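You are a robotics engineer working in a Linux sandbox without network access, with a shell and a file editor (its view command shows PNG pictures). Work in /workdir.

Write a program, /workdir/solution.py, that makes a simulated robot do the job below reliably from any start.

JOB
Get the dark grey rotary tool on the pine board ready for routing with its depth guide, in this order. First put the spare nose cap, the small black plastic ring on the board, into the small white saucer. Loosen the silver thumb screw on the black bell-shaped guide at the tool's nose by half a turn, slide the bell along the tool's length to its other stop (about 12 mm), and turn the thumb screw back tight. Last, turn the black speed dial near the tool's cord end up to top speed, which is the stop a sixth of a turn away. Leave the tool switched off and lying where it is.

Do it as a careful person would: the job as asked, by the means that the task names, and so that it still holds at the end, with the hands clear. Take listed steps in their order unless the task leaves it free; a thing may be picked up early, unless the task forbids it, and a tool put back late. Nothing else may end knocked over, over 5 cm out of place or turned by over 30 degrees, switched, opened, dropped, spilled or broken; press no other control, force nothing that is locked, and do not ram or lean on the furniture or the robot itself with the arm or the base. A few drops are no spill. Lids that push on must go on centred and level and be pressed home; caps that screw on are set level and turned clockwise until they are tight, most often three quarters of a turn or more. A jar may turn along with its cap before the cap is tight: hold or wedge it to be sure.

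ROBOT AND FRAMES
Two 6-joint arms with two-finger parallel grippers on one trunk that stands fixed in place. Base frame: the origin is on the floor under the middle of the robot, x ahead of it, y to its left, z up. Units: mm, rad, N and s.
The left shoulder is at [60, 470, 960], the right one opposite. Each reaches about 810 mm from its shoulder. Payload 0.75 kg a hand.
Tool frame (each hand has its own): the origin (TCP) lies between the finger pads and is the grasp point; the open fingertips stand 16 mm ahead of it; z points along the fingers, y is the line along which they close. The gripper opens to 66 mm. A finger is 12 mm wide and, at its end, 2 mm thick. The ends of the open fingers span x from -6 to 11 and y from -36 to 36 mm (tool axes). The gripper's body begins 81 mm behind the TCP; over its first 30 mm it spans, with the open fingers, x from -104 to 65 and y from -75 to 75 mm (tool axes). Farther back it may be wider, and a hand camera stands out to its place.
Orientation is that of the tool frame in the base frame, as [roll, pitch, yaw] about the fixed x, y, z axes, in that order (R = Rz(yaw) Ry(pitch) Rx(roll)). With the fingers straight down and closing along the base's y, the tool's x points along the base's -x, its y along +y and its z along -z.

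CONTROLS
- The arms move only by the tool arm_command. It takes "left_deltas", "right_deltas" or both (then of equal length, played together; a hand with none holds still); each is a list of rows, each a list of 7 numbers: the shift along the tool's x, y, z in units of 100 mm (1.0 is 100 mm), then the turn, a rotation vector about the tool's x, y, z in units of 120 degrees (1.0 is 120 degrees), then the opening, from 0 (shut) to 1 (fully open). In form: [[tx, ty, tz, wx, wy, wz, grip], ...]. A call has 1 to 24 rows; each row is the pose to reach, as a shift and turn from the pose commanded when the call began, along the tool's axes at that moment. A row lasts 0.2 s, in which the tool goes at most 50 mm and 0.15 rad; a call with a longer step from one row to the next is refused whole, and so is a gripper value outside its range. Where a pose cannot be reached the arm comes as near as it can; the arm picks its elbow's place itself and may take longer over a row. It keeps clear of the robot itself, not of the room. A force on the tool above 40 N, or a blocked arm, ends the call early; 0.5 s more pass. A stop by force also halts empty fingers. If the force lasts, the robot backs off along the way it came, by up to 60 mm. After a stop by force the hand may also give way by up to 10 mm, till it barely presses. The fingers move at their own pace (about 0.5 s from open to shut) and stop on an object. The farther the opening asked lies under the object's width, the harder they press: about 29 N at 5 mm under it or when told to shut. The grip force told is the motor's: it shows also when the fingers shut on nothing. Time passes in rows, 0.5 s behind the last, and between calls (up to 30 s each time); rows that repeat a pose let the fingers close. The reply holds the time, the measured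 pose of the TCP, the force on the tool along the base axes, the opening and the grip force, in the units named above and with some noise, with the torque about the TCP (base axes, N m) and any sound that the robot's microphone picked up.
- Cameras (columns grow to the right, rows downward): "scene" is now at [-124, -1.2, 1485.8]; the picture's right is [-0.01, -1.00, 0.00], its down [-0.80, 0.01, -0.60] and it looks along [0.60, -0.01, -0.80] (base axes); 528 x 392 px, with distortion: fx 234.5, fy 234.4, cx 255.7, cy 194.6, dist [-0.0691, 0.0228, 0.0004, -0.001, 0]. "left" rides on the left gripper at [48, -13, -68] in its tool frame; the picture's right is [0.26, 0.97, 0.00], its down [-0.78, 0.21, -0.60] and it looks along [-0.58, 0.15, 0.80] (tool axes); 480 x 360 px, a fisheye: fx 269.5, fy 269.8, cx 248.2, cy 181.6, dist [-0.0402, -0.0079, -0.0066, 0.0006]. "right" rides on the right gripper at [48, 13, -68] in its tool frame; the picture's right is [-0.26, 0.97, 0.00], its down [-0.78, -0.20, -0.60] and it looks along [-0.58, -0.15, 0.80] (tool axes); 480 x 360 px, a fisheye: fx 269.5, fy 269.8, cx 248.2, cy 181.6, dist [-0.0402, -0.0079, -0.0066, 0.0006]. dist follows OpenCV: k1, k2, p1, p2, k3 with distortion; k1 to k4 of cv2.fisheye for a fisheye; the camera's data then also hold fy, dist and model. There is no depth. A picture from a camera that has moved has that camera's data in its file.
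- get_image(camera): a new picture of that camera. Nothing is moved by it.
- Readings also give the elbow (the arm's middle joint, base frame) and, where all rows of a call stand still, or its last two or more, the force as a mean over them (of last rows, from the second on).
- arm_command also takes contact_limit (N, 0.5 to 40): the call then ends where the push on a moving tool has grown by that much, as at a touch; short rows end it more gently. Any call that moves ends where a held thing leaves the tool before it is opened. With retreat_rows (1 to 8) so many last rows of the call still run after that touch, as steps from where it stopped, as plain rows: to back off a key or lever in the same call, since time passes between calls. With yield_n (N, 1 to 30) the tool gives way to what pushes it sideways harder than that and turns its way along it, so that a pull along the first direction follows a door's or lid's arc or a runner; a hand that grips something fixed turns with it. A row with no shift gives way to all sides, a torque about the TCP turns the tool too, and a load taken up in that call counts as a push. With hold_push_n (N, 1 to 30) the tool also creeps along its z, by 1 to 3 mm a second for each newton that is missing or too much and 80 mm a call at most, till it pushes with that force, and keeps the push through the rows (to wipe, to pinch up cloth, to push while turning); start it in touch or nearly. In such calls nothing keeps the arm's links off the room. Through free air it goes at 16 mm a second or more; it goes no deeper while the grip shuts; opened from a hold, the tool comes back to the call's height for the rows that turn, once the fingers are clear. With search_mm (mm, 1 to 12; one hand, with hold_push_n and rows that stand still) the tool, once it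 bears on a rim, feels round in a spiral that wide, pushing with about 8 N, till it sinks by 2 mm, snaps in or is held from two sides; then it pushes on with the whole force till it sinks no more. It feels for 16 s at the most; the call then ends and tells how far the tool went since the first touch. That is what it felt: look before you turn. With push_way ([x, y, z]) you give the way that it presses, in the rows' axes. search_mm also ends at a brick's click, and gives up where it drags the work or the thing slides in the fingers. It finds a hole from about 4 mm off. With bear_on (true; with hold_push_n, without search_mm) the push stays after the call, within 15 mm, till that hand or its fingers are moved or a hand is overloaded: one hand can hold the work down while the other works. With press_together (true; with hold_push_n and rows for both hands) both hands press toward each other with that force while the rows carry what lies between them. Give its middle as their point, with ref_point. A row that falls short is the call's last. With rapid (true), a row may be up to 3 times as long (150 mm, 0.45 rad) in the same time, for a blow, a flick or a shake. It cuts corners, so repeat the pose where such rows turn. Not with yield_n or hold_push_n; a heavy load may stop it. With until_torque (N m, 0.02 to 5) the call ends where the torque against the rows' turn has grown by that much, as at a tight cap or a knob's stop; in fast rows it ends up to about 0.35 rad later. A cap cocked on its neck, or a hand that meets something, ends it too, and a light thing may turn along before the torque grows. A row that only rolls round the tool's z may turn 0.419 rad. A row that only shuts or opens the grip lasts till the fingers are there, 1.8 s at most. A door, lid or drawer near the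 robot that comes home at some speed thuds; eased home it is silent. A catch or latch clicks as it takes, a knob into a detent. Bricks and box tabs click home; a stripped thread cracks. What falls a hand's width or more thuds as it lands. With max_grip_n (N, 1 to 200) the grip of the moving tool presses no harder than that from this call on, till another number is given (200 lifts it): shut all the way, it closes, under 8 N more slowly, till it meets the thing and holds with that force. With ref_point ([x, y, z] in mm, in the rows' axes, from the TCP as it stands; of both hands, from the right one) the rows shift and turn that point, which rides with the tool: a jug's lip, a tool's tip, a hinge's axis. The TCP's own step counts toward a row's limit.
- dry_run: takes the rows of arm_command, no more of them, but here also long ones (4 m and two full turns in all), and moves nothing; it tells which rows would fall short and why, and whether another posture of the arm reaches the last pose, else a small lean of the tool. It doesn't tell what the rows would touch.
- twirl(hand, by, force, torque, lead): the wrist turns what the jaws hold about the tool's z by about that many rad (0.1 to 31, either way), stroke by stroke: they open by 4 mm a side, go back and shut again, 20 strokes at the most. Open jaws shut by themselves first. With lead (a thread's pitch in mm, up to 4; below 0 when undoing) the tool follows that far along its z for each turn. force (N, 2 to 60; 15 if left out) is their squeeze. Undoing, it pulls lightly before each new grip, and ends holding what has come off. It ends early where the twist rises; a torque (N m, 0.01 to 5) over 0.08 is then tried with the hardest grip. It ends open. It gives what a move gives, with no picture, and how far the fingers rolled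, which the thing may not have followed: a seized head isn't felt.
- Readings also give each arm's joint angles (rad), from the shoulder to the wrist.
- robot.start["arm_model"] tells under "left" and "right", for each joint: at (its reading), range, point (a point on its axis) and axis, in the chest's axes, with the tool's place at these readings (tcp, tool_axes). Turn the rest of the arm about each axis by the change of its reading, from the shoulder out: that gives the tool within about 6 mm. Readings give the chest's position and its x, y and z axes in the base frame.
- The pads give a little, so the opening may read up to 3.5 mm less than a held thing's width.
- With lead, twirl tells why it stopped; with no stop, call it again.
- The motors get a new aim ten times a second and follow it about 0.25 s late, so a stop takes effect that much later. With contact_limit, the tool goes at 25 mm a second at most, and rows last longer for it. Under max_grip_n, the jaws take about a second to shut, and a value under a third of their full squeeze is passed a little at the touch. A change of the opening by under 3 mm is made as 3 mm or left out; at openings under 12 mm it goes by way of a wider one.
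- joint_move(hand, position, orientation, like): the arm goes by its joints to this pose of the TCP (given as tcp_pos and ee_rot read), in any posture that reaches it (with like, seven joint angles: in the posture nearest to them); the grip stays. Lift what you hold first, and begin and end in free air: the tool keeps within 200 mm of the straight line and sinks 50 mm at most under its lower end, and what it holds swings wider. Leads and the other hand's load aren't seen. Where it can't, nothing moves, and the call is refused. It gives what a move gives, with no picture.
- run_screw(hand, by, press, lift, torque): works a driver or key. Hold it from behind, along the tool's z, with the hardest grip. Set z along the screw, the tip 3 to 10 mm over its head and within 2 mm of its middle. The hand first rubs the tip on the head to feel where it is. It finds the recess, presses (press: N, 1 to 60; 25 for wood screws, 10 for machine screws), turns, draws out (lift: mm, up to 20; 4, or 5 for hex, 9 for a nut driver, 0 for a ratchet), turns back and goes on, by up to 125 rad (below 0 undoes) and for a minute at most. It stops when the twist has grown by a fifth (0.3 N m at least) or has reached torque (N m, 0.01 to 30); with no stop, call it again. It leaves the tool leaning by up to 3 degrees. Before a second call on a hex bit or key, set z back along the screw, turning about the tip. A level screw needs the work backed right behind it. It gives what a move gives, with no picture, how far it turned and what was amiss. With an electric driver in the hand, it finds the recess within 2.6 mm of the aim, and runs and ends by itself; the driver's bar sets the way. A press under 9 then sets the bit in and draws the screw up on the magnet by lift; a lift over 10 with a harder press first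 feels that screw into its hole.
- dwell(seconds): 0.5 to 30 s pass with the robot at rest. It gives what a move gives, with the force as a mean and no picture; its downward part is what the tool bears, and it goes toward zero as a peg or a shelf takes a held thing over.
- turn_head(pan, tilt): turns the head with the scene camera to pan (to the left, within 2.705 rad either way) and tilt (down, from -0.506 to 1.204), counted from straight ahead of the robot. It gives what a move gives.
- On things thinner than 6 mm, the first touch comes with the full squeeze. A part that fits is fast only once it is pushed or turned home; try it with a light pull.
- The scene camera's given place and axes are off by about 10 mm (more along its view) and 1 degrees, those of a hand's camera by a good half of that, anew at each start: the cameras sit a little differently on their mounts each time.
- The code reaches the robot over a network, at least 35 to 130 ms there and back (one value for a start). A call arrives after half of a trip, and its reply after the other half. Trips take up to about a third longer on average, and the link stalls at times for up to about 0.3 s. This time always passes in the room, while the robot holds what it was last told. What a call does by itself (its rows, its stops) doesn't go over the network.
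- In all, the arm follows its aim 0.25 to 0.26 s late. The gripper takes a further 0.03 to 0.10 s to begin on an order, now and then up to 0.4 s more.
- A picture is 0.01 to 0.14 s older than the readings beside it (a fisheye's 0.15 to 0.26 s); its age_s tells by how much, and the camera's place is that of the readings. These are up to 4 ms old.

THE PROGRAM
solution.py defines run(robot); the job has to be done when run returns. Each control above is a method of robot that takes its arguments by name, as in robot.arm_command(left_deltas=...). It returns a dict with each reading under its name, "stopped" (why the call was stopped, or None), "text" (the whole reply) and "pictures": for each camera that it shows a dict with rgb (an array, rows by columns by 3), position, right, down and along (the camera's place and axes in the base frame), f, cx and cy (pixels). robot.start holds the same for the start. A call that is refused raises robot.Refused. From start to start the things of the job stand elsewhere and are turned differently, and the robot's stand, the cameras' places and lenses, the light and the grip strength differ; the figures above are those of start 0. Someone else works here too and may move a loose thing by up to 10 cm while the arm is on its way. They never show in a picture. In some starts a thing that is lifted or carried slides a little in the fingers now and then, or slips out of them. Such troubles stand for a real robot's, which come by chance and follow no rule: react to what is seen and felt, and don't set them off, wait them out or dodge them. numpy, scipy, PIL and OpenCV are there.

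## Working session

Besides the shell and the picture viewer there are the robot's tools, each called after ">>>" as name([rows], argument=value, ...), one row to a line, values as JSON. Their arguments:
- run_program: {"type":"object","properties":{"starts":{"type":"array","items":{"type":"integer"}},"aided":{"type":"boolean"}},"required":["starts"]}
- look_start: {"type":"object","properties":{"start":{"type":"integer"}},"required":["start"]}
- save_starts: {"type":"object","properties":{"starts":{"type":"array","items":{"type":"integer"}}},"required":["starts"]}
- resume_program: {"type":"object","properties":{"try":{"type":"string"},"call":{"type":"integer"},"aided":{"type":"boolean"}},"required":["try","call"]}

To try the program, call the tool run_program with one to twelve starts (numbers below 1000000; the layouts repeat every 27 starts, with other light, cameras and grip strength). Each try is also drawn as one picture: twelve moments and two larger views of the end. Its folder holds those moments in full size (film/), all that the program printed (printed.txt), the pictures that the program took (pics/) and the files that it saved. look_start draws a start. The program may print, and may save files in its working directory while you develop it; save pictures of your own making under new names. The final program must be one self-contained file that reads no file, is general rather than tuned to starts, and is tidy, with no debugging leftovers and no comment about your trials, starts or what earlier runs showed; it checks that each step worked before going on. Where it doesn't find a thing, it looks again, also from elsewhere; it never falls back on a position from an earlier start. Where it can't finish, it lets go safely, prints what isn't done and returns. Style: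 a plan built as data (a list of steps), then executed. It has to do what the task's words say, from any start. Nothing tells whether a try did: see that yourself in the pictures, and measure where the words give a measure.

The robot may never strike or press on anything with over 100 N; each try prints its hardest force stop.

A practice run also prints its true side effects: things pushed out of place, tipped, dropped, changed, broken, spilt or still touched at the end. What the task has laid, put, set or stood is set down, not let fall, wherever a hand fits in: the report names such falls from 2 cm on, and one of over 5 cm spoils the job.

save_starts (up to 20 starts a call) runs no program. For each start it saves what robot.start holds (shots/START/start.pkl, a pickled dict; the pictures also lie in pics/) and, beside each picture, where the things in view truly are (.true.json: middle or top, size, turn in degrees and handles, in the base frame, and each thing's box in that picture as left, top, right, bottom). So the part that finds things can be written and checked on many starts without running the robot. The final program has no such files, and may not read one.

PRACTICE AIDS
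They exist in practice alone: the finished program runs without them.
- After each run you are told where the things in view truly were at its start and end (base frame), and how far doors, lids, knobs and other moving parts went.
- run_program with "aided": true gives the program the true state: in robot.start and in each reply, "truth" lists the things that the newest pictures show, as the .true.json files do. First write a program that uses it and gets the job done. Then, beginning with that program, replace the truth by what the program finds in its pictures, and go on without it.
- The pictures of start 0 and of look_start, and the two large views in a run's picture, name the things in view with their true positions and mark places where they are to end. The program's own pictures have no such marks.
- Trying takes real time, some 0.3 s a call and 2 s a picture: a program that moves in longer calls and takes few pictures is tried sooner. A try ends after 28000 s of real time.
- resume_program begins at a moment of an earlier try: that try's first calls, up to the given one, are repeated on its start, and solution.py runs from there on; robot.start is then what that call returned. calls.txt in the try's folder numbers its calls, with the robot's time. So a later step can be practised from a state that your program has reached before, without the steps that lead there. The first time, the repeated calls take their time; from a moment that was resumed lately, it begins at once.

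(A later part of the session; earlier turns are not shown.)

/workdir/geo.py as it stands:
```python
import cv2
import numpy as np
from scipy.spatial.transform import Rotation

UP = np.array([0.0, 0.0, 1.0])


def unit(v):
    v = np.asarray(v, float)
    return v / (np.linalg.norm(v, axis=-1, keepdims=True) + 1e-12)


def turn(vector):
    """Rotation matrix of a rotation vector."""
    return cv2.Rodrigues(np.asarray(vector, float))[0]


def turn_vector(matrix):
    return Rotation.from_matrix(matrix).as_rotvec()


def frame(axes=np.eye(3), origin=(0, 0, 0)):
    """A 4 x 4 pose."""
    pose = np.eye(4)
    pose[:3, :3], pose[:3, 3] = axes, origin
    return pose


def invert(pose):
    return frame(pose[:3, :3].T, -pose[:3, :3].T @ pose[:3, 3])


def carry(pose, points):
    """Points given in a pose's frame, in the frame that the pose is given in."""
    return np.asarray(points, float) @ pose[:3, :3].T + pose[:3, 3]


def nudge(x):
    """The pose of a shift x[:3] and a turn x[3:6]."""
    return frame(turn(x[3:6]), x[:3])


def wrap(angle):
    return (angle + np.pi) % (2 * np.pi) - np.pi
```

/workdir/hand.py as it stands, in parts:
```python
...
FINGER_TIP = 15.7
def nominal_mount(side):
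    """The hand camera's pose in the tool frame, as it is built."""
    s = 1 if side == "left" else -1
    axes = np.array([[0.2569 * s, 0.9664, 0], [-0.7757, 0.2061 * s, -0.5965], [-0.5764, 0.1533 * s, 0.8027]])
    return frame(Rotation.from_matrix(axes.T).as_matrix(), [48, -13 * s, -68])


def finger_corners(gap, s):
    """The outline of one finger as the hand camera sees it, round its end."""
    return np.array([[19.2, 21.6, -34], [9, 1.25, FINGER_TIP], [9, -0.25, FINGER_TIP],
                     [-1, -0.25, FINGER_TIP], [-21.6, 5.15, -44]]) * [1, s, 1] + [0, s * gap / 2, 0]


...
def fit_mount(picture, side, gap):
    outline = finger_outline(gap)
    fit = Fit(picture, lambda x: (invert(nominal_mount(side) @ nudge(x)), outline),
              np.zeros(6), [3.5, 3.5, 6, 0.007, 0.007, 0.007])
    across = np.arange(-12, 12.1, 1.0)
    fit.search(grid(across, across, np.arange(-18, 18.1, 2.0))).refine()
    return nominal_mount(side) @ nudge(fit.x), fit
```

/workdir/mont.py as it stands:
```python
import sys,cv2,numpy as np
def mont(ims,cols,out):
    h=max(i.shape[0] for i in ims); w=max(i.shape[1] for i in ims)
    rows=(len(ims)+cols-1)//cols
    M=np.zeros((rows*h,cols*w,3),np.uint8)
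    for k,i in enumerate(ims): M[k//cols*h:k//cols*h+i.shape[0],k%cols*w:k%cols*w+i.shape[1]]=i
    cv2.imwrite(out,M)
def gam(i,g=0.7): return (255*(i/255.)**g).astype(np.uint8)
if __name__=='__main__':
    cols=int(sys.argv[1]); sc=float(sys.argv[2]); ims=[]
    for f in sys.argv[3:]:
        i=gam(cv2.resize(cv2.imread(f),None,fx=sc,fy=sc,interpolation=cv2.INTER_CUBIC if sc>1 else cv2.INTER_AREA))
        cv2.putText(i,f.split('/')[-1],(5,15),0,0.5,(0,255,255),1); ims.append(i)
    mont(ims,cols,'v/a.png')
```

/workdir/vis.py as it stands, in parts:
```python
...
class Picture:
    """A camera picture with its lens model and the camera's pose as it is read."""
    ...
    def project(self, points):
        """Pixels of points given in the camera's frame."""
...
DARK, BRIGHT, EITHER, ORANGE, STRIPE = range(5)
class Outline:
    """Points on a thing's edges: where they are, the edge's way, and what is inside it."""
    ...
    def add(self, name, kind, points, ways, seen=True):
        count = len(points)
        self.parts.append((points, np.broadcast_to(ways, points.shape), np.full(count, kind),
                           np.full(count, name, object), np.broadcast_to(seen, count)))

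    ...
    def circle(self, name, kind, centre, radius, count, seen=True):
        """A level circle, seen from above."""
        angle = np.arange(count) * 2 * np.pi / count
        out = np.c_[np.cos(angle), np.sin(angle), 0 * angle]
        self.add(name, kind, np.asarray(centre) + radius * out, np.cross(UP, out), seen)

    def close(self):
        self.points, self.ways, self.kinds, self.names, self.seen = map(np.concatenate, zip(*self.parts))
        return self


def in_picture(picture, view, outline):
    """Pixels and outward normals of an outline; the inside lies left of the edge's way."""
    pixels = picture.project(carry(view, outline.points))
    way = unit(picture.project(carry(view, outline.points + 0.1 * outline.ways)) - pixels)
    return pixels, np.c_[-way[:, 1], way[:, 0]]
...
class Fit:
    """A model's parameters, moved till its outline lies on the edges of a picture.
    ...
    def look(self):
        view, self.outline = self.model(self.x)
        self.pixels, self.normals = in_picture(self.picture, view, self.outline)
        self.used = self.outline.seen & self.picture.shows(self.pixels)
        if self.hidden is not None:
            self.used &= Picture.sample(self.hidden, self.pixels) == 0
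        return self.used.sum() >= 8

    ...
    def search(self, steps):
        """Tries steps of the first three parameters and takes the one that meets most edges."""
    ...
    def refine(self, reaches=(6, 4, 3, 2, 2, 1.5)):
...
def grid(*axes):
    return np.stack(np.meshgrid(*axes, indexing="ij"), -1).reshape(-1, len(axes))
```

View /workdir/v/a.png

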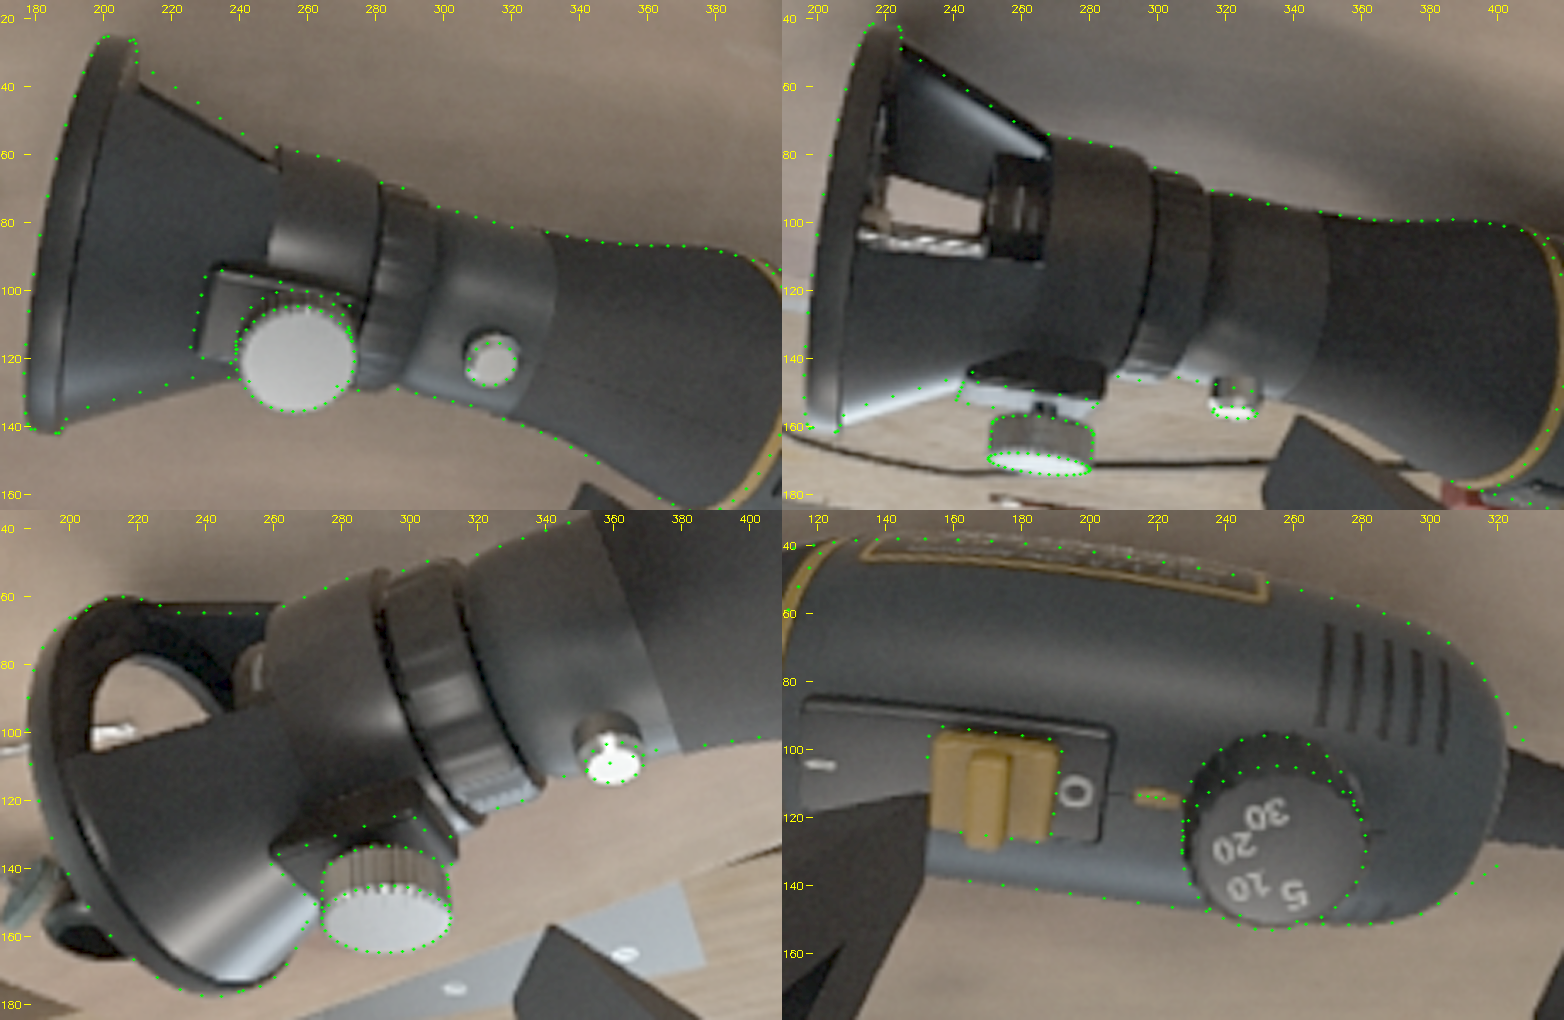

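```bash
cd /workdir; cat > shapes.py <<'E'
from hand import *

# The rotary tool's own frame: x along its axis toward the nose, z toward the side with the
# controls, the origin on the axis under the thumb screw when the bell is at its rear stop.
NOSE = np.array([1.0, 0.0, 0.0])
BODY = np.array([[-182, 11.0], [-178, 17.8], [-172, 21.7], [-162, 24.1], [-150, 24.8], [-135, 25.3],
                 [-105, 25.4], [-90, 24.9], [-80, 24.4], [-70, 22.8], [-60, 19.6], [-50, 17.3], [-39, 16.1]])
NECK = np.array([[-37, 15.3], [-19, 15.3], [-18, 16.8], [-8, 16.8], [5, 14.0]])
BELL = np.array([[-7, 18.7], [8, 18.7], [29.9, 28.8], [30, 31.5], [33.9, 31.5]])
BELL_TRAVEL = 12.0
SCREW_RADIUS, SCREW_FOOT, SCREW_TOP = 7.4, 27.4, 32.7
DIAL_X, DIAL_RADIUS, DIAL_FOOT, DIAL_TOP = -146.0, 10.5, 24.5, 34.7
AXIS_HEIGHT, AXIS_SLOPE = 30.0, 0.03


def inside_tool(points, slide):
    x, y, z = np.moveaxis(points, -1, 0)
    body = np.interp(x, *np.r_[[[-210, 4], [-183, 7]], BODY, NECK].T, left=0, right=0)
    inside = np.hypot(y, z) < np.maximum(body, np.interp(x - slide, *BELL.T, left=0, right=0))
    for centre, radius, top in ((slide, SCREW_RADIUS, SCREW_TOP), (DIAL_X, DIAL_RADIUS, DIAL_TOP)):
        inside |= (np.hypot(x - centre, y) < radius) & (z > 0) & (z < top)
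    return inside


def add_contour(outline, name, kind, eye, points, ways, outward):
    """Adds edge points, with their ways turned so that the inside is opposite to outward."""
    flip = (np.cross(ways, eye - points) * outward).sum(1, keepdims=True) < 0
    outline.add(name, kind, points, np.where(flip, -ways, ways))


def add_flanks(outline, name, eye, profile, count):
    """The two sides, as seen from the eye, of a body turned about the x axis."""
    share = (np.arange(count)[:, None, None] + 0.5) / count
    run = np.diff(profile, axis=0)
    x, radius = (profile[:-1] + share * run).reshape(-1, 2).T
    slope = np.tile(run[:, 1] / run[:, 0], count)
    half = np.arccos(np.clip((radius - slope * (x - eye[0])) / np.hypot(*eye[1:]), -1, 1))
    for angle in np.arctan2(eye[2], eye[1]) + np.array([-half, half]):
        out = np.c_[0 * x, np.cos(angle), np.sin(angle)]
        add_contour(outline, name, DARK, eye, x[:, None] * NOSE + radius[:, None] * out,
                    unit(NOSE + slope[:, None] * out), out)


def add_rectangle(outline, name, kind, front, back, half, height):
    corners = [(front, half, height), (back, half, height), (back, -half, height), (front, -half, height)]
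    for k in range(4):
        outline.line(name, kind, corners[k - 1], corners[k], 5)


def tool_outline(eye, slide):
    """The rotary tool's edges as seen from a point in its own frame."""
    outline = Outline()
    add_flanks(outline, "body", eye, BODY, 3)
    add_flanks(outline, "body", eye, NECK[:2], 5)
    add_flanks(outline, "body", eye, NECK[2:4], 2)
    add_flanks(outline, "bell", eye, BELL[:2] + [slide, 0], 5)
    angle = np.arange(40) * 2 * np.pi / 40
    out = np.c_[0 * angle, np.cos(angle), np.sin(angle)]
    for x, radius in BELL[3:]:
        add_contour(outline, "bell", DARK, eye, (x + slide) * NOSE + radius * out, np.cross(NOSE, out), out)
    contours = sum(len(part[0]) for part in outline.parts)
    outline.add("stripe", STRIPE, -80.2 * NOSE + 25 * out, np.cross(NOSE, out), out @ unit(eye * [0, 1, 1]) > 0.5)
    outline.line("stripe", STRIPE, (-129.5, 0, 24.7), (-133.5, 0, 24.7), 4)
    outline.circle("screw", BRIGHT, [slide, 0, SCREW_TOP], SCREW_RADIUS, 32)
    outline.circle("screw", EITHER, [slide, 0, SCREW_FOOT], SCREW_RADIUS, 24)
    outline.circle("button", BRIGHT, [-29.8, 0, 20.1], 3.5, 12)
    outline.circle("dial", EITHER, [DIAL_X, 0, DIAL_TOP], DIAL_RADIUS, 32)
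    outline.circle("dial", DARK, [DIAL_X, 0, DIAL_FOOT], DIAL_RADIUS, 24)
    add_rectangle(outline, "switch", ORANGE, -103.9, -120.1, 6.8, 27.7)
    add_rectangle(outline, "boss", EITHER, slide + 12.7, slide - 6.6, 6.5, 23.7)
    outline.close()

    def in_sight():
        sight = unit(eye - outline.points)
        spots = outline.points + 0.7 * unit(np.cross(outline.ways, sight))
        spots[contours:] = outline.points[contours:] + 0.3 * UP
        steps = np.r_[-np.arange(1, 60, 2.5), np.arange(2, 60, 2.5)]
        blocked = inside_tool(spots[:, None] + steps[:, None] * sight[:, None], slide)
        blocked[contours:, steps < 0] = False
        return outline.seen & ~blocked.any(1)

    outline.in_sight = in_sight
    return outline


def finger_mask(picture, mount, gap):
    """The part of a hand camera's picture that its own fingers cover."""
    mask = np.zeros(picture.grey.shape, np.uint8)
    for s in (-1, 1):
        c = finger_corners(gap, s)
        c[0], c[4] = c[1] + 1.45 * (c[0] - c[1]), c[3] + 1.6 * (c[4] - c[3])
        edge = np.concatenate([np.linspace(a, b, 12) for a, b in zip(c, c[1:])])
        pixels = picture.project(carry(invert(mount), edge))
        border = [[pixels[-1, 0], 900], [2000 * s, 900], [2000 * s, pixels[0, 1]]]
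        cv2.fillPoly(mask, [np.int32(np.r_[pixels, border])], 1)
    return cv2.dilate(mask, np.ones((9, 9), np.uint8))


def shifted_view(view, pivot, x):
    """A thing's pose in the camera's frame, turned by x[3:6] about a point of it and shifted by x[:3]."""
    return frame(origin=x[:3]) @ view @ frame(turn(x[3:6]), pivot) @ frame(origin=-pivot)


def fit_tool(picture, view, slide, pivot, hidden, doubt, slide_doubt=0.01):
    """Fits the rotary tool, guessed to within doubt (mm) at pivot, to a picture."""
    pivot = np.asarray(pivot, float)

    def model(x):
        moved = shifted_view(view, pivot, x)
        return moved, tool_outline(invert(moved)[:3, 3], x[6])

    fit = Fit(picture, model, [0] * 6 + [slide], [doubt] * 3 + [0.005 * doubt] * 3 + [slide_doubt], hidden)
    across = np.linspace(-2 * doubt, 2 * doubt, int(3 * doubt) | 1)
    fit.search(grid(across, across, [-doubt, 0, doubt]))
    return fit.refine((12, 8, 6, 4, 3, 2, 1.5) if doubt > 4 else (5, 3, 2, 1.5))
E
python3 - <<'E'
s=open('/workdir/vis.py').read()
s=s.replace("self.used = self.outline.seen & self.picture","self.used = self.outline.in_sight() & self.picture")
s=s.replace("""        return self


def in_picture""","""        return self

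    def in_sight(self):
        return self.seen


def in_picture""")
open('/workdir/vis.py','w').write(s)
E
cat > arm.py <<'E'
from shapes import *

JOINTS = [0, 1, 3, 4, 5, 6]
ROW_TURN = np.radians(120)
FULL_GAP = 66.0
STRAIGHTEST_ELBOW = 0.36


class Trouble(Exception):
    """A step could not be done."""


class Chain:
    """One arm's kinematics, from the model that the robot gives."""

    def __init__(self, start, side):
        model = start["arm_model"][side]
        chest = frame(Rotation.from_matrix(np.array(start["chest axes"]).T).as_matrix(), start["chest position"])
        self.home, self.limits = np.array(model["at"])[JOINTS], np.array(model["range"])[JOINTS]
        self.limits = self.limits + [0.06, -0.06]
        self.limits[2, 0] = STRAIGHTEST_ELBOW
        self.points = carry(chest, np.array(model["point"])[JOINTS])
        self.axes = unit(np.array(model["axis"])[JOINTS]) @ chest[:3, :3].T
        self.tool = chest @ frame(Rotation.from_matrix(np.array(model["tool_axes"]).T).as_matrix(), model["tcp"])
        self.shoulder = self.points[1]

    def solve(self, q):
        """The tool's pose at these joint angles, and its Jacobian."""
        pose, axes, points = np.eye(4), [], []
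        for axis, point, angle in zip(self.axes, self.points, q - self.home):
            axes.append(pose[:3, :3] @ axis)
            points.append(carry(pose, point))
            rotation = turn(axis * angle)
            pose = pose @ frame(rotation, point - rotation @ point)
        pose = pose @ self.tool
        return pose, np.r_[np.cross(axes, pose[:3, 3] - points).T, np.transpose(axes)]

    def pose(self, q):
        return self.solve(q)[0]

    def joints(self, pose, q, bounded=True):
        """Joint angles near q for a pose, and by how much (mm) they miss it."""
        q, scale = np.array(q, float), np.array([1, 1, 1, 200, 200, 200.0])
        for _ in range(40):
            now, jacobian = self.solve(q)
            miss = np.r_[pose[:3, 3] - now[:3, 3], turn_vector(pose[:3, :3] @ now[:3, :3].T)] * scale
            if np.linalg.norm(miss) < 0.01:
                break
            jacobian = jacobian * scale[:, None]
            step = np.linalg.solve(jacobian.T @ jacobian + 4 * np.eye(6), jacobian.T @ miss)
            q += step * min(1, 0.3 / abs(step).max())
            if bounded:
                q = np.clip(q, *self.limits.T)
        return q, np.linalg.norm(miss)

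    def bearing(self, point):
        """The compass direction from the shoulder to a point."""
        return np.arctan2(point[1] - self.shoulder[1], point[0] - self.shoulder[0])

    def reach(self, pose):
        """Joint angles for a pose with the elbow up, or None where it is out of reach."""
        swing = wrap(self.bearing(pose[:3, 3]) - self.bearing(self.tool[:3, 3])) * self.axes[0, 2]
        q = np.array([self.home[0] + swing, 0.7, 0.9, 0, 1.3, 0])
        rest = self.pose(q)[:3, :3].T @ pose[:3, :3]
        q[5] = np.arctan2(rest[1, 0] - rest[0, 1], rest[0, 0] + rest[1, 1]) * np.sign(self.axes[5] @ self.tool[:3, 2])
        q, miss = self.joints(pose, q)
        return q if miss < 0.5 else None


def hand_axes(facing, lean=0.0, toward=0.0):
    """Fingers down and the camera looking toward facing; then the fingers leaned toward a direction."""
    upright = turn(facing * UP) @ np.diag([-1.0, 1, -1])
    return turn(lean * np.array([np.sin(toward), -np.cos(toward), 0])) @ upright


def hand_at(axes, point, own=(0, 0, FINGER_TIP)):
    """The hand's pose that puts one of its own points, by default between the fingertips, at a place."""
    return frame(axes, np.asarray(point) - axes @ own)


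class Arm:
    """One arm, steered by its joints so that their sag and friction can be allowed for."""

    def __init__(self, rig, side):
        self.rig, self.side = rig, side
        self.chain = Chain(rig.robot.start, side)
        self.mount = nominal_mount(side)
        self.opening = 1.0
        self.aim = None
        self.learned = np.zeros((2, 6))

    def reading(self, name):
        return self.rig.state[f"{self.side}_{name}"]

    @property
    def gap(self):
        return self.reading("finger_gap")

    @property
    def pose(self):
        return frame(Rotation.from_euler("xyz", self.reading("ee_rot")).as_matrix(), self.reading("tcp_pos"))

    @property
    def q(self):
        return self.chain.joints(self.pose, np.array(self.reading("joint angles"))[JOINTS], False)[0]

    def lag(self, q, way):
        """How far the aim has to lead each joint while it turns the given way (-1 to 1)."""
        load = np.linalg.norm((carry(self.chain.pose(q), [0, 0, -150]) - self.chain.shoulder)[:2]) / 540
        sag = np.array([0, -0.027 * load, -0.009, 0, 0, 0])
        friction = np.array([0.003, 0.016 * load, 0.008, 0.003, 0.004, 0.005])
        return sag + way * friction + (1 - way) / 2 * self.learned[0] + (1 + way) / 2 * self.learned[1]

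    def take_over(self):
        """Gives the arm an absolute aim where it stands, so that the aim is known from here on."""
        q = self.q
        self.aim = q + self.lag(q, 0)
        pose = self.chain.pose(self.aim)
        self.rig.call("joint_move", hand=self.side, position=pose[:3, 3].tolist(),
                      orientation=Rotation.from_matrix(pose[:3, :3]).as_euler("xyz").tolist(),
                      like=list(self.reading("joint angles")))

    def play(self, aims, **options):
        """Sends joint aims as rows; tells why the robot stopped, if it did."""
        for first in range(0, len(aims), 24):
            batch, base = aims[first:first + 24], invert(self.chain.pose(self.aim))
            steps = [base @ self.chain.pose(aim) for aim in batch]
            rows = [[*(step[:3, 3] / 100).tolist(), *(turn_vector(step[:3, :3]) / ROW_TURN).tolist(),
                     float(self.opening)] for step in steps]
            stopped = self.rig.call("arm_command", **{f"{self.side}_deltas": rows}, **options)["stopped"]
            self.aim = batch[-1].copy()
            if stopped:
                return stopped
        return None

    def follow(self, path, rest=1, **options):
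        """Leads the joints along a path of joint angles that begins where they stand."""
        path, aims, way = np.array(path), [], np.zeros(6)
        for before, q in zip(path, path[1:]):
            way = np.where(abs(q - before) > 3e-4, np.sign(q - before), way)
            aims.append(q + self.lag(q, way))
        stopped = self.play(aims + aims[-1:] * rest, **options)
        if not stopped:
            self.rig.trace(self, path, way)
            surprise = np.clip(path[-1] - self.q, -0.012, 0.012)
            moved = (path[-1] - path[max(len(path) - 5, 0)]) * way > 0.012
            for row, sign in enumerate((-1, 1)):
                self.learned[row] += 0.35 * surprise * (moved & (way == sign))
        return stopped

    def line(self, goal, pace):
        """Joint angles along a straight way of the fingertips to the goal's joint angles."""
        start = self.q
        tips = [carry(self.chain.pose(q), [0, 0, FINGER_TIP]) for q in (start, goal)]
        twist = abs(goal - start)
        count = int(np.ceil(max(np.linalg.norm(tips[1] - tips[0]) / pace,
                                (twist[5] + twist[0] + twist[3] + abs((goal - start)[[1, 2, 4]].sum())) / 0.11, 2)))
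        path = [start]
        for share in np.arange(1, count + 1) / count:
            q = start + share * (goal - start)
            wanted = hand_at(self.chain.pose(q)[:3, :3], tips[0] + share * (tips[1] - tips[0]))
            path.append(self.chain.joints(wanted, q)[0])
        return path

    def move(self, pose, pace=22.0, rest=1, **options):
        goal = self.chain.reach(pose)
        if goal is None:
            raise Trouble(f"the {self.side} hand cannot reach {np.round(pose[:3, 3])}")
        return self.follow(self.line(goal, pace), rest, **options)

    def grip(self, gap, rest=2, **options):
        self.opening = gap / FULL_GAP
        return self.play([self.aim] * rest, **options)

    def roll(self, angle, pace=0.1, rest=1, **options):
        """Turns the hand about its fingers alone; a positive angle is anticlockwise from behind it."""
        step = np.zeros(6)
        step[5] = -angle * np.sign(self.chain.axes[5] @ self.chain.tool[:3, 2])
        count = int(np.ceil(abs(angle) / pace))
        aims = [self.aim + step * k / count for k in range(1, count + 1)]
        return self.play(aims + aims[-1:] * rest, **options)

    def trim(self, own, place):
        """Brings a point of the hand level with a place by the three joints that move most finely."""
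        q, fine = self.q, [0, 3, 4]
        pose, jacobian = self.chain.solve(q)
        lever = pose[:3, :3] @ own
        slopes = (jacobian[:3] + np.cross(jacobian[3:].T, lever).T)[:2, fine] * [0.3, 1, 1]
        step = np.zeros(6)
        step[fine] = np.linalg.pinv(slopes) @ (place - carry(pose, own))[:2] * [0.3, 1, 1]
        step[abs(step) < 0.0012] = 0
        aim = np.where(step != 0, q + step + self.lag(q, np.sign(step)), self.aim)
        return self.play([(self.aim + aim) / 2, aim, aim])

    def look(self):
        data = self.rig.robot.get_image(camera=self.side)["pictures"][self.side]
        self.rig.keep(self, data)
        picture = Picture(data)
        picture.pose = self.pose @ self.mount
        picture.hidden = finger_mask(picture, self.mount, self.gap)
        return picture
E
cat > dev.py <<'E'
from arm import *
import pickle
np.set_printoptions(precision=2,suppress=True,linewidth=200)
class Rig:
    def __init__(self, robot):
        self.robot, self.state = robot, robot.start
        self.left, self.right = Arm(self, "left"), Arm(self, "right")
        self.pics=[]; self.lags=[]; self.T={}
        self.note(robot.start)
    def note(self,r):
        for t in r.get('truth',[]): self.T[t['name']]=t
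    def call(self, name, **arguments):
        self.state = getattr(self.robot, name)(**arguments)
        if self.state['stopped']: print('   STOPPED',self.state['stopped'])
        for k in self.state:
            if 'sound' in k or 'hear' in k: print('   ',k,self.state[k])
        self.note(self.state)
        return self.state
    def trace(self,arm,path,way): self.lags.append((arm.side,path,way,arm.aim.copy(),arm.q))
    def keep(self,arm,data): self.pics.append((arm.side,dict(data),arm.pose,arm.mount,arm.gap))
    def save(self): pickle.dump((self.pics,self.lags),open('log.pkl','wb'))
    def tr(self,tag=''):
        self.call('dwell',seconds=0.5) if 0 else None
        g=lambda n,k:self.T.get(n,{}).get(k)
        print(tag,'t',self.state['time_s'],'| screw',g('depth guide thumb screw','now'),g('depth guide thumb screw','centre'),g('depth guide thumb screw','axis'),'bell',g('depth guide bell','now'),'dial',g('rotary tool speed dial','now'),'tool',g('rotary tool','centre'),g('rotary tool','yaw'))
def true_tool(rig):
    c=np.array(rig.T['rotary tool']['centre']); a=np.radians(rig.T['rotary tool']['yaw']+90)
    R=turn(a*UP)@turn([0,-AXIS_SLOPE,0]); return frame(R,c+R@[110,0,0])
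E
cat > build.py <<'E'
import sys,re
out=[]
for f in sys.argv[1:]:
    s=open(f).read()
    s=re.sub(r'^from (geo|vis|hand|shapes|arm|dev|find|job) import \*\n','',s,flags=re.M)
    out.append(s.strip('\n')+'\n')
open('solution.py','w').write('\n\n'.join(out))
E
cat > e4.py <<'E'
from dev import *
def run(robot):
    rig=Rig(robot)
    try: go(rig)
    finally: rig.save()
def go(rig):
    L,R=rig.left,rig.right
    L.take_over(); R.take_over()
    R.move(hand_at(hand_axes(0),[300,-450,1020]))
    T=true_tool(rig); S=carry(T,[0,0,30]); b=L.chain.bearing(S)
    def lean_for(p,own=(0,0,FINGER_TIP)):
        for a in np.radians(np.arange(0,60,1.)):
            H=hand_at(hand_axes(b,a,b),p+12*np.array([np.cos(b),np.sin(b),0]),own)
            if L.chain.reach(H) is not None: return a
    P=[]
    for off in([-20,60,110],[-20,30,80],[0,0,50]):
        p=S+off; a=lean_for(p); L.move(hand_at(hand_axes(b+0.5,a,b),p),rest=2); P.append(L.look())
    pic=Picture(rig.pics[-1][1],np.max([p.rgb for p in P],0)); L.mount,f=fit_mount(pic,'left',L.gap); print('mount',f.x,f.share())
    st=dict(T=T,slide=0.)
    def see(doubt,sd=0.01):
        p=L.look(); f=fit_tool(p,invert(p.pose)@st['T'],st['slide'],[0,0,30],p.hidden,doubt,sd)
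        st['T']=p.pose@f.model(f.x)[0]; st['slide']=f.x[6]
        k=carry(invert(L.pose)@st['T'],[st['slide'],0,30])
        print('  see x',f.x[:3],np.degrees(f.x[3:6]),'slide %.1f share %.2f %.2f'%(f.x[6],f.share(),f.share('screw')),'knob in hand',k,'gap',L.gap)
    see(8)
    own=np.array([2.5,0,FINGER_TIP-3.7]); a=lean_for(S+[0,0,12],own); print('lean',np.degrees(a))
    knob=lambda: carry(st['T'],[st['slide'],0,30])
    def approach(roll):
        ax=hand_axes(b,a,b)@turn([0,0,-roll])
        L.opening=30/66
        L.move(hand_at(ax,knob()-ax[:,2]*22,own),rest=2); see(6)
        L.move(hand_at(ax,knob()-ax[:,2]*10,own),pace=4,rest=2); see(3)
        for k in range(5):
            L.move(hand_at(ax,knob(),own),pace=2,rest=1)
            e=carry(L.pose,own)-knob(); print('   land',e)
            if abs(e[2])<1.3: break
            L.move(hand_at(ax,knob()-ax[:,2]*10,own),pace=5)
        see(3)
        for k in range(3):
            e=carry(L.pose,own)-knob(); print('   trim',e)
            if np.hypot(*e[:2])<0.8: break
            L.trim(own,knob())
        see(3)
    def stroke(ang,force):
        L.grip(0,rest=3,max_grip_n=force); see(3); rig.tr('gripped'); print('   gripf',L.reading('grasp_force'),L.reading('moment'))
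        for k in range(3):
            L.roll(ang/3); print('   M',L.reading('moment'),L.gap,'lag5 %.3f'%(L.aim-L.q)[5]); see(3); rig.tr('turned')
        L.grip(26); see(3); rig.tr('open'); L.roll(-ang); see(3)
    approach(-0.52)
    for k in range(4): stroke(1.05,15)
    L.grip(0,rest=3,max_grip_n=25)
    for k in range(4):
        H=L.pose; H[:3,3]+=st['T'][:3,0]*4; L.move(H,pace=1.5); see(4,2); rig.tr('pull')
    L.grip(30); see(3,1); rig.tr('open')
E
python3 build.py geo.py vis.py hand.py shapes.py arm.py dev.py e4.py
```

```text
(no output)
```

>>> run_program(starts=[1], aided=true)

```text
start 1: the program ran to its end; ended at 81 s after 78 calls; force stops 0; side effects: none; picture: runs/007_start1/film.png
truly, at the start (base frame, mm): nose cap middle [515.0, -26.0, 786.0], turned 90.0 degrees; oil saucer middle [348.0, 194.0, 794.0], turned 69.0 degrees; depth guide thumb screw middle [460.0, 77.0, 838.0], turned to 0.0 degrees (shut 0.0, open 180.0); depth guide bell middle [460.0, 60.0, 812.0], slid to -0.0 (shut 0.0, open 12.0); rotary tool speed dial middle [460.0, 223.0, 835.0], turned to 120.0 degrees (shut 0.0, open 180.0); collet wrench middle [410.0, -37.0, 780.0], turned 99.0 degrees; rotary tool power switch middle [460.0, 189.0, 834.0], slid to 0.0 (shut 0.0, open 13.0); spiral cutting bit middle [459.0, -8.0, 780.0], turned 163.0 degrees; disc grinding stone middle [478.0, -34.0, 785.0], turned -74.0 degrees; rotary tool middle [460.0, 186.0, 805.0], turned -180.0 degrees; depth guide middle [460.0, 79.0, 808.0], turned -180.0 degrees; shaft lock button middle [460.0, 106.0, 825.0], slid to -0.0 (shut 0.0, open 3.0); pine board middle [437.0, 133.0, 769.0], turned 104.0 degrees; polishing compound block middle [690.0, 350.0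, 771.0], turned 96.0 degrees; sanding block middle [690.0, 490.0, 775.0], turned 170.0 degrees
truly, at the end (base frame, mm): nose cap middle [515.0, -27.0, 786.0], turned 90.0 degrees; oil saucer middle [348.0, 194.0, 794.0], turned 69.0 degrees; depth guide thumb screw middle [470.0, 62.0, 838.0], turned to 1.9 degrees (shut 0.0, open 180.0); depth guide bell middle [473.0, 45.0, 812.0], slid to 0.0 (shut 0.0, open 12.0); rotary tool speed dial middle [437.0, 204.0, 836.0], turned to 120.0 degrees (shut 0.0, open 180.0); shaft lock button middle [463.0, 90.0, 826.0], slid to -0.0 (shut 0.0, open 3.0); depth guide middle [469.0, 64.0, 809.0], turned -167.0 degrees; spiral cutting bit middle [459.0, -8.0, 780.0], turned 163.0 degrees; disc grinding stone middle [478.0, -34.0, 785.0], turned -74.0 degrees; pine board middle [437.0, 133.0, 769.0], turned 104.0 degrees; rotary tool middle [445.0, 168.0, 806.0], turned -167.0 degrees; collet wrench middle [410.0, -37.0, 780.0], turned 99.0 degrees; rotary tool cord middle [742.0, -9.0, 771.0]; wrought iron stand middle [366.0, 127.0, 379.0], turned 104.0 degrees; rotary tool plug middle [685.0, -500.0, 808.0], turned 90.0 degrees
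truly, parts that move: depth guide thumb screw turns from 0 (shut) to 180 (open) degrees: 0 at the start, 0 to 1.9 on the way, 1.9 at the end; depth guide bell slides from 0 (shut) to 12 (open) mm: -0 at the start, -0 to -0 on the way, 0 at the end; rotary tool speed dial turns from 0 (shut) to 180 (open) degrees: 120 at the start, 120 to 120 on the way, 120 at the end; rotary tool power switch slides from 0 (shut) to 13 (open) mm: 0 at the start, 0 to 0 on the way, -0 at the end; shaft lock button slides from 0 (shut) to 3 (open) mm: -0 at the start, -0 to -0 on the way, -0 at the end
d t 61.5 | screw 1.8 [470.0, 62.0, 838.0] [-0.01, 0.02, 1.0] bell 0.0 dial 120.0 tool [445.0, 168.0, 806.0] -167.0
   gripf 6.2 [0.05, -0.13, -0.06]
   M [0.04, -0.06, -0.08] 0.0 lag5 0.091
  see x [-1.44  0.01 -2.43] [-0.14  0.17  0.15] slide 0.0 share 0.19 0.00 knob in hand [-14.06  -3.51   6.84] gap 0.0
turned t 63.3 | screw 1.8 [470.0, 62.0, 838.0] [-0.01, 0.02, 1.0] bell 0.0 dial 120.0 tool [445.0, 168.0, 806.0] -167.0
   M [0.04, -0.02, -0.07] 0.0 lag5 0.090
  see x [-0.1  -0.01 -0.25] [-0.08  0.    0.07] slide 0.0 share 0.14 0.00 knob in hand [-11.96  -8.2    6.55] gap 0.0
turned t 65.1 | screw 1.8 [470.0, 62.0, 838.0] [-0.01, 0.02, 1.0] bell 0.0 dial 120.0 tool [445.0, 168.0, 806.0] -167.0
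   M [-0.06, -0.21, -0.05] 0.0 lag5 0.089
  see x [ 0.65 -4.44  0.34] [-0.14 -0.5   0.5 ] slide 0.0 share 0.18 0.17 knob in hand [ -4.88 -12.05   9.45] gap 0.0
turned t 66.9 | screw 1.8 [470.0, 62.0, 838.0] [-0.01, 0.02, 1.0] bell 0.0 dial 120.0 tool [445.0, 168.0, 806.0] -167.0
  see x [1.54 0.09 1.57] [-0.02 -0.18  0.23] slide 0.0 share 0.22 0.35 knob in hand [ -5.41 -10.32  10.75] gap 25.8
open t 68.4 | screw 1.8 [470.0, 62.0, 838.0] [-0.01, 0.02, 1.0] bell 0.0 dial 120.0 tool [445.0, 168.0, 806.0] -167.0
  see x [7.09 6.44 0.86] [-0.05  0.08 -0.07] slide 0.0 share 0.40 0.77 knob in hand [-14.8    7.61   7.33] gap 25.8
  see x [-4.49 -1.5   0.46] [-0.   -0.08  0.24] slide 0.0 share 0.25 0.00 knob in hand [-9.25  4.46 13.94] gap 0.0
pull t 75.0 | screw 1.8 [470.0, 62.0, 838.0] [-0.01, 0.02, 1.0] bell 0.0 dial 120.0 tool [445.0, 168.0, 806.0] -167.0
  see x [-1.81  0.11 -0.2 ] [-0.41 -0.05  0.07] slide 0.2 share 0.26 0.00 knob in hand [-4.2   4.07 17.1 ] gap 0.0
pull t 76.6 | screw 1.8 [470.0, 62.0, 838.0] [-0.01, 0.02, 1.0] bell 0.0 dial 120.0 tool [445.0, 168.0, 806.0] -167.0
  see x [ 0.2  -0.03 -0.52] [-0.4  -0.04  0.15] slide 0.5 share 0.33 0.38 knob in hand [ 1.48  5.19 18.06] gap 0.0
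pull t 78.2 | screw 1.9 [470.0, 62.0, 838.0] [-0.01, 0.02, 1.0] bell 0.0 dial 120.0 tool [445.0, 168.0, 806.0] -167.0
  see x [ 5.23 -0.28 -1.83] [0.18 0.05 0.06] slide 0.4 share 0.51 0.93 knob in hand [ 9.83 10.24 19.29] gap 0.0
pull t 79.8 | screw 1.9 [470.0, 62.0, 838.0] [-0.01, 0.02, 1.0] bell 0.0 dial 120.0 tool [445.0, 168.0, 806.0] -167.0
  see x [-0.27  0.35 -1.  ] [ 0.09 -0.03  0.01] slide 0.4 share 0.40 0.83 knob in hand [10.49 10.04 18.28] gap 29.9
open t 81.1 | screw 1.9 [470.0, 62.0, 838.0] [-0.01, 0.02, 1.0] bell 0.0 dial 120.0 tool [445.0, 168.0, 806.0] -167.0
```

```bash
cd /workdir; head -42 runs/007_start1/printed.txt | cut -c1-190; python3 mont.py 4 0.8 $(ls runs/007_start1/pics/*_left.png | sed -n '5,16p')
```

```text
mount [ 1.2  -0.88  5.74  0.01  0.    0.01] 1.0
  see x [ 3.76 -2.82 -2.53] [-2.16 -0.4   1.64] slide -0.0 share 0.84 0.73 knob in hand [ 4.82  2.89 65.82] gap 66.0
lean 0.0
  see x [ 1.9   0.41 -1.37] [-0.2  -0.51  0.12] slide 0.0 share 0.89 0.86 knob in hand [ 3.22  0.24 33.06] gap 29.9
  see x [ 0.58  0.24 -0.08] [-0.03  0.01  0.03] slide 0.0 share 0.86 0.86 knob in hand [ 3.33  0.25 23.25] gap 29.9
   land [-0.86 -0.1  -0.84]
  see x [ 0.37  0.19 -0.06] [0.33 0.38 0.11] slide 0.0 share 0.79 0.70 knob in hand [ 2.35  1.25 11.  ] gap 29.9
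   trim [-1.24 -0.19 -1.  ]
   trim [ 0.29  1.41 -4.68]
   trim [-0.57  0.04 -4.69]
  see x [ 0.39  0.13 -0.32] [-0.04  0.15  0.1 ] slide 0.0 share 0.75 0.72 knob in hand [2.51 0.89 6.97] gap 29.9
  see x [-0.68  0.16 -0.27] [ 0.2   0.23 -0.14] slide 0.0 share 0.78 0.74 knob in hand [2.5  0.14 6.66] gap 16.0
gripped t 25.0 | screw 0.0 [460.0, 77.0, 838.0] [0.0, 0.02, 1.0] bell -0.0 dial 120.0 tool [460.0, 186.0, 806.0] 180.0
   gripf 13.2 [-0.15, -0.04, -0.09]
   M [-0.14, -0.42, -0.38] 16.7 lag5 0.028
  see x [-0.15 -0.02  0.65] [-0.07  0.09 -0.02] slide 0.0 share 0.29 0.77 knob in hand [1.5  0.23 7.  ] gap 16.7
turned t 26.8 | screw 0.0 [460.0, 76.0, 838.0] [-0.03, 0.02, 1.0] bell -0.0 dial 120.0 tool [438.0, 183.0, 806.0] -168.0
   M [0.26, 0.4, -0.21] 18.7 lag5 0.013
  see x [-0.47  2.17  2.32] [ 0.16 -0.07  0.06] slide 0.0 share 0.31 0.82 knob in hand [-2.06  0.02  7.28] gap 18.7
turned t 28.6 | screw 0.0 [462.0, 75.0, 838.0] [-0.01, 0.02, 1.0] bell 0.0 dial 120.0 tool [438.0, 181.0, 806.0] -167.0
   STOPPED stopped in row 4 (left hand): the held thing left the tool; the commanded pose is now the measured one
   M [-0.11, -0.23, 0.01] 0.0 lag5 0.079
  see x [-4.52 -4.7   2.18] [-0.12 -0.5   0.22] slide 0.0 share 0.14 0.00 knob in hand [-1.27 -3.71 11.65] gap 0.0
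turned t 30.4 | screw 0.0 [472.0, 70.0, 838.0] [0.03, 0.03, 1.0] bell 0.0 dial 120.0 tool [444.0, 175.0, 806.0] -166.0
  see x [-2.96 -3.22 -1.57] [-0.14 -0.02  0.6 ] slide 0.0 share 0.19 0.24 knob in hand [ 1.4  -7.47 12.31] gap 25.8
open t 31.8 | screw 0.0 [472.0, 70.0, 838.0] [0.03, 0.03, 1.0] bell 0.0 dial 120.0 tool [443.0, 174.0, 806.0] -166.0
  see x [5.09 6.34 1.64] [ 0.08  0.03 -0.37] slide 0.0 share 0.24 0.23 knob in hand [-11.34   0.57   9.12] gap 25.8
  see x [0.38 2.73 0.61] [-0.02 -0.   -0.03] slide 0.0 share 0.20 0.00 knob in hand [-14.     1.47   8.08] gap 0.0
gripped t 37.3 | screw 0.1 [469.0, 64.0, 838.0] [-0.01, 0.02, 1.0] bell 0.0 dial 120.0 tool [445.0, 170.0, 806.0] -167.0
   gripf 23.4 [-0.26, -0.39, 0.0]
   M [-0.18, -0.26, -0.05] 0.0 lag5 0.087
  see x [-0.32  0.23 -1.11] [-0.04  0.08  0.03] slide 0.0 share 0.15 0.00 knob in hand [-12.81  -3.39   7.18] gap 0.0
turned t 39.0 | screw 0.1 [469.0, 64.0, 838.0] [-0.01, 0.02, 1.0] bell 0.0 dial 120.0 tool [445.0, 170.0, 806.0] -167.0
   M [0.37, 0.25, -0.06] 0.0 lag5 0.090
  see x [ 0.22 -0.06  0.02] [-0.02  0.12 -0.14] slide 0.0 share 0.17 0.00 knob in hand [-11.36  -6.9    7.21] gap 0.0
turned t 40.9 | screw 0.1 [469.0, 64.0, 838.0] [-0.01, 0.02, 1.0] bell 0.0 dial 120.0 tool [445.0, 170.0, 806.0] -167.0
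   M [-0.17, -0.31, -0.04] 0.0 lag5 0.089
  see x [ 1.17 -5.26  0.15] [-0.16 -0.22  0.36] slide 0.0 share 0.15 0.17 knob in hand [ -3.77 -10.26  11.82] gap 0.0
turned t 42.6 | screw 0.1 [469.0, 64.0, 838.0] [-0.01, 0.02, 1.0] bell 0.0 dial 120.0 tool [445.0, 170.0, 806.0] -167.0
  see x [-2.37 -1.48  0.55] [-0.09 -0.47  0.49] slide 0.0 share 0.14 0.17 knob in hand [ -3.3  -12.84  13.25] gap 25.8
open t 44.0 | screw 0.1 [469.0, 64.0, 838.0] [-0.01, 0.02, 1.0] bell 0.0 dial 120.0 tool [445.0, 168.0, 806.0] -167.0
  see x [ 5.12  5.66 -0.42] [ 0.19  0.1  -0.12] slide 0.0 share 0.23 0.25 knob in hand [-15.37   2.69   8.77] gap 25.8
```

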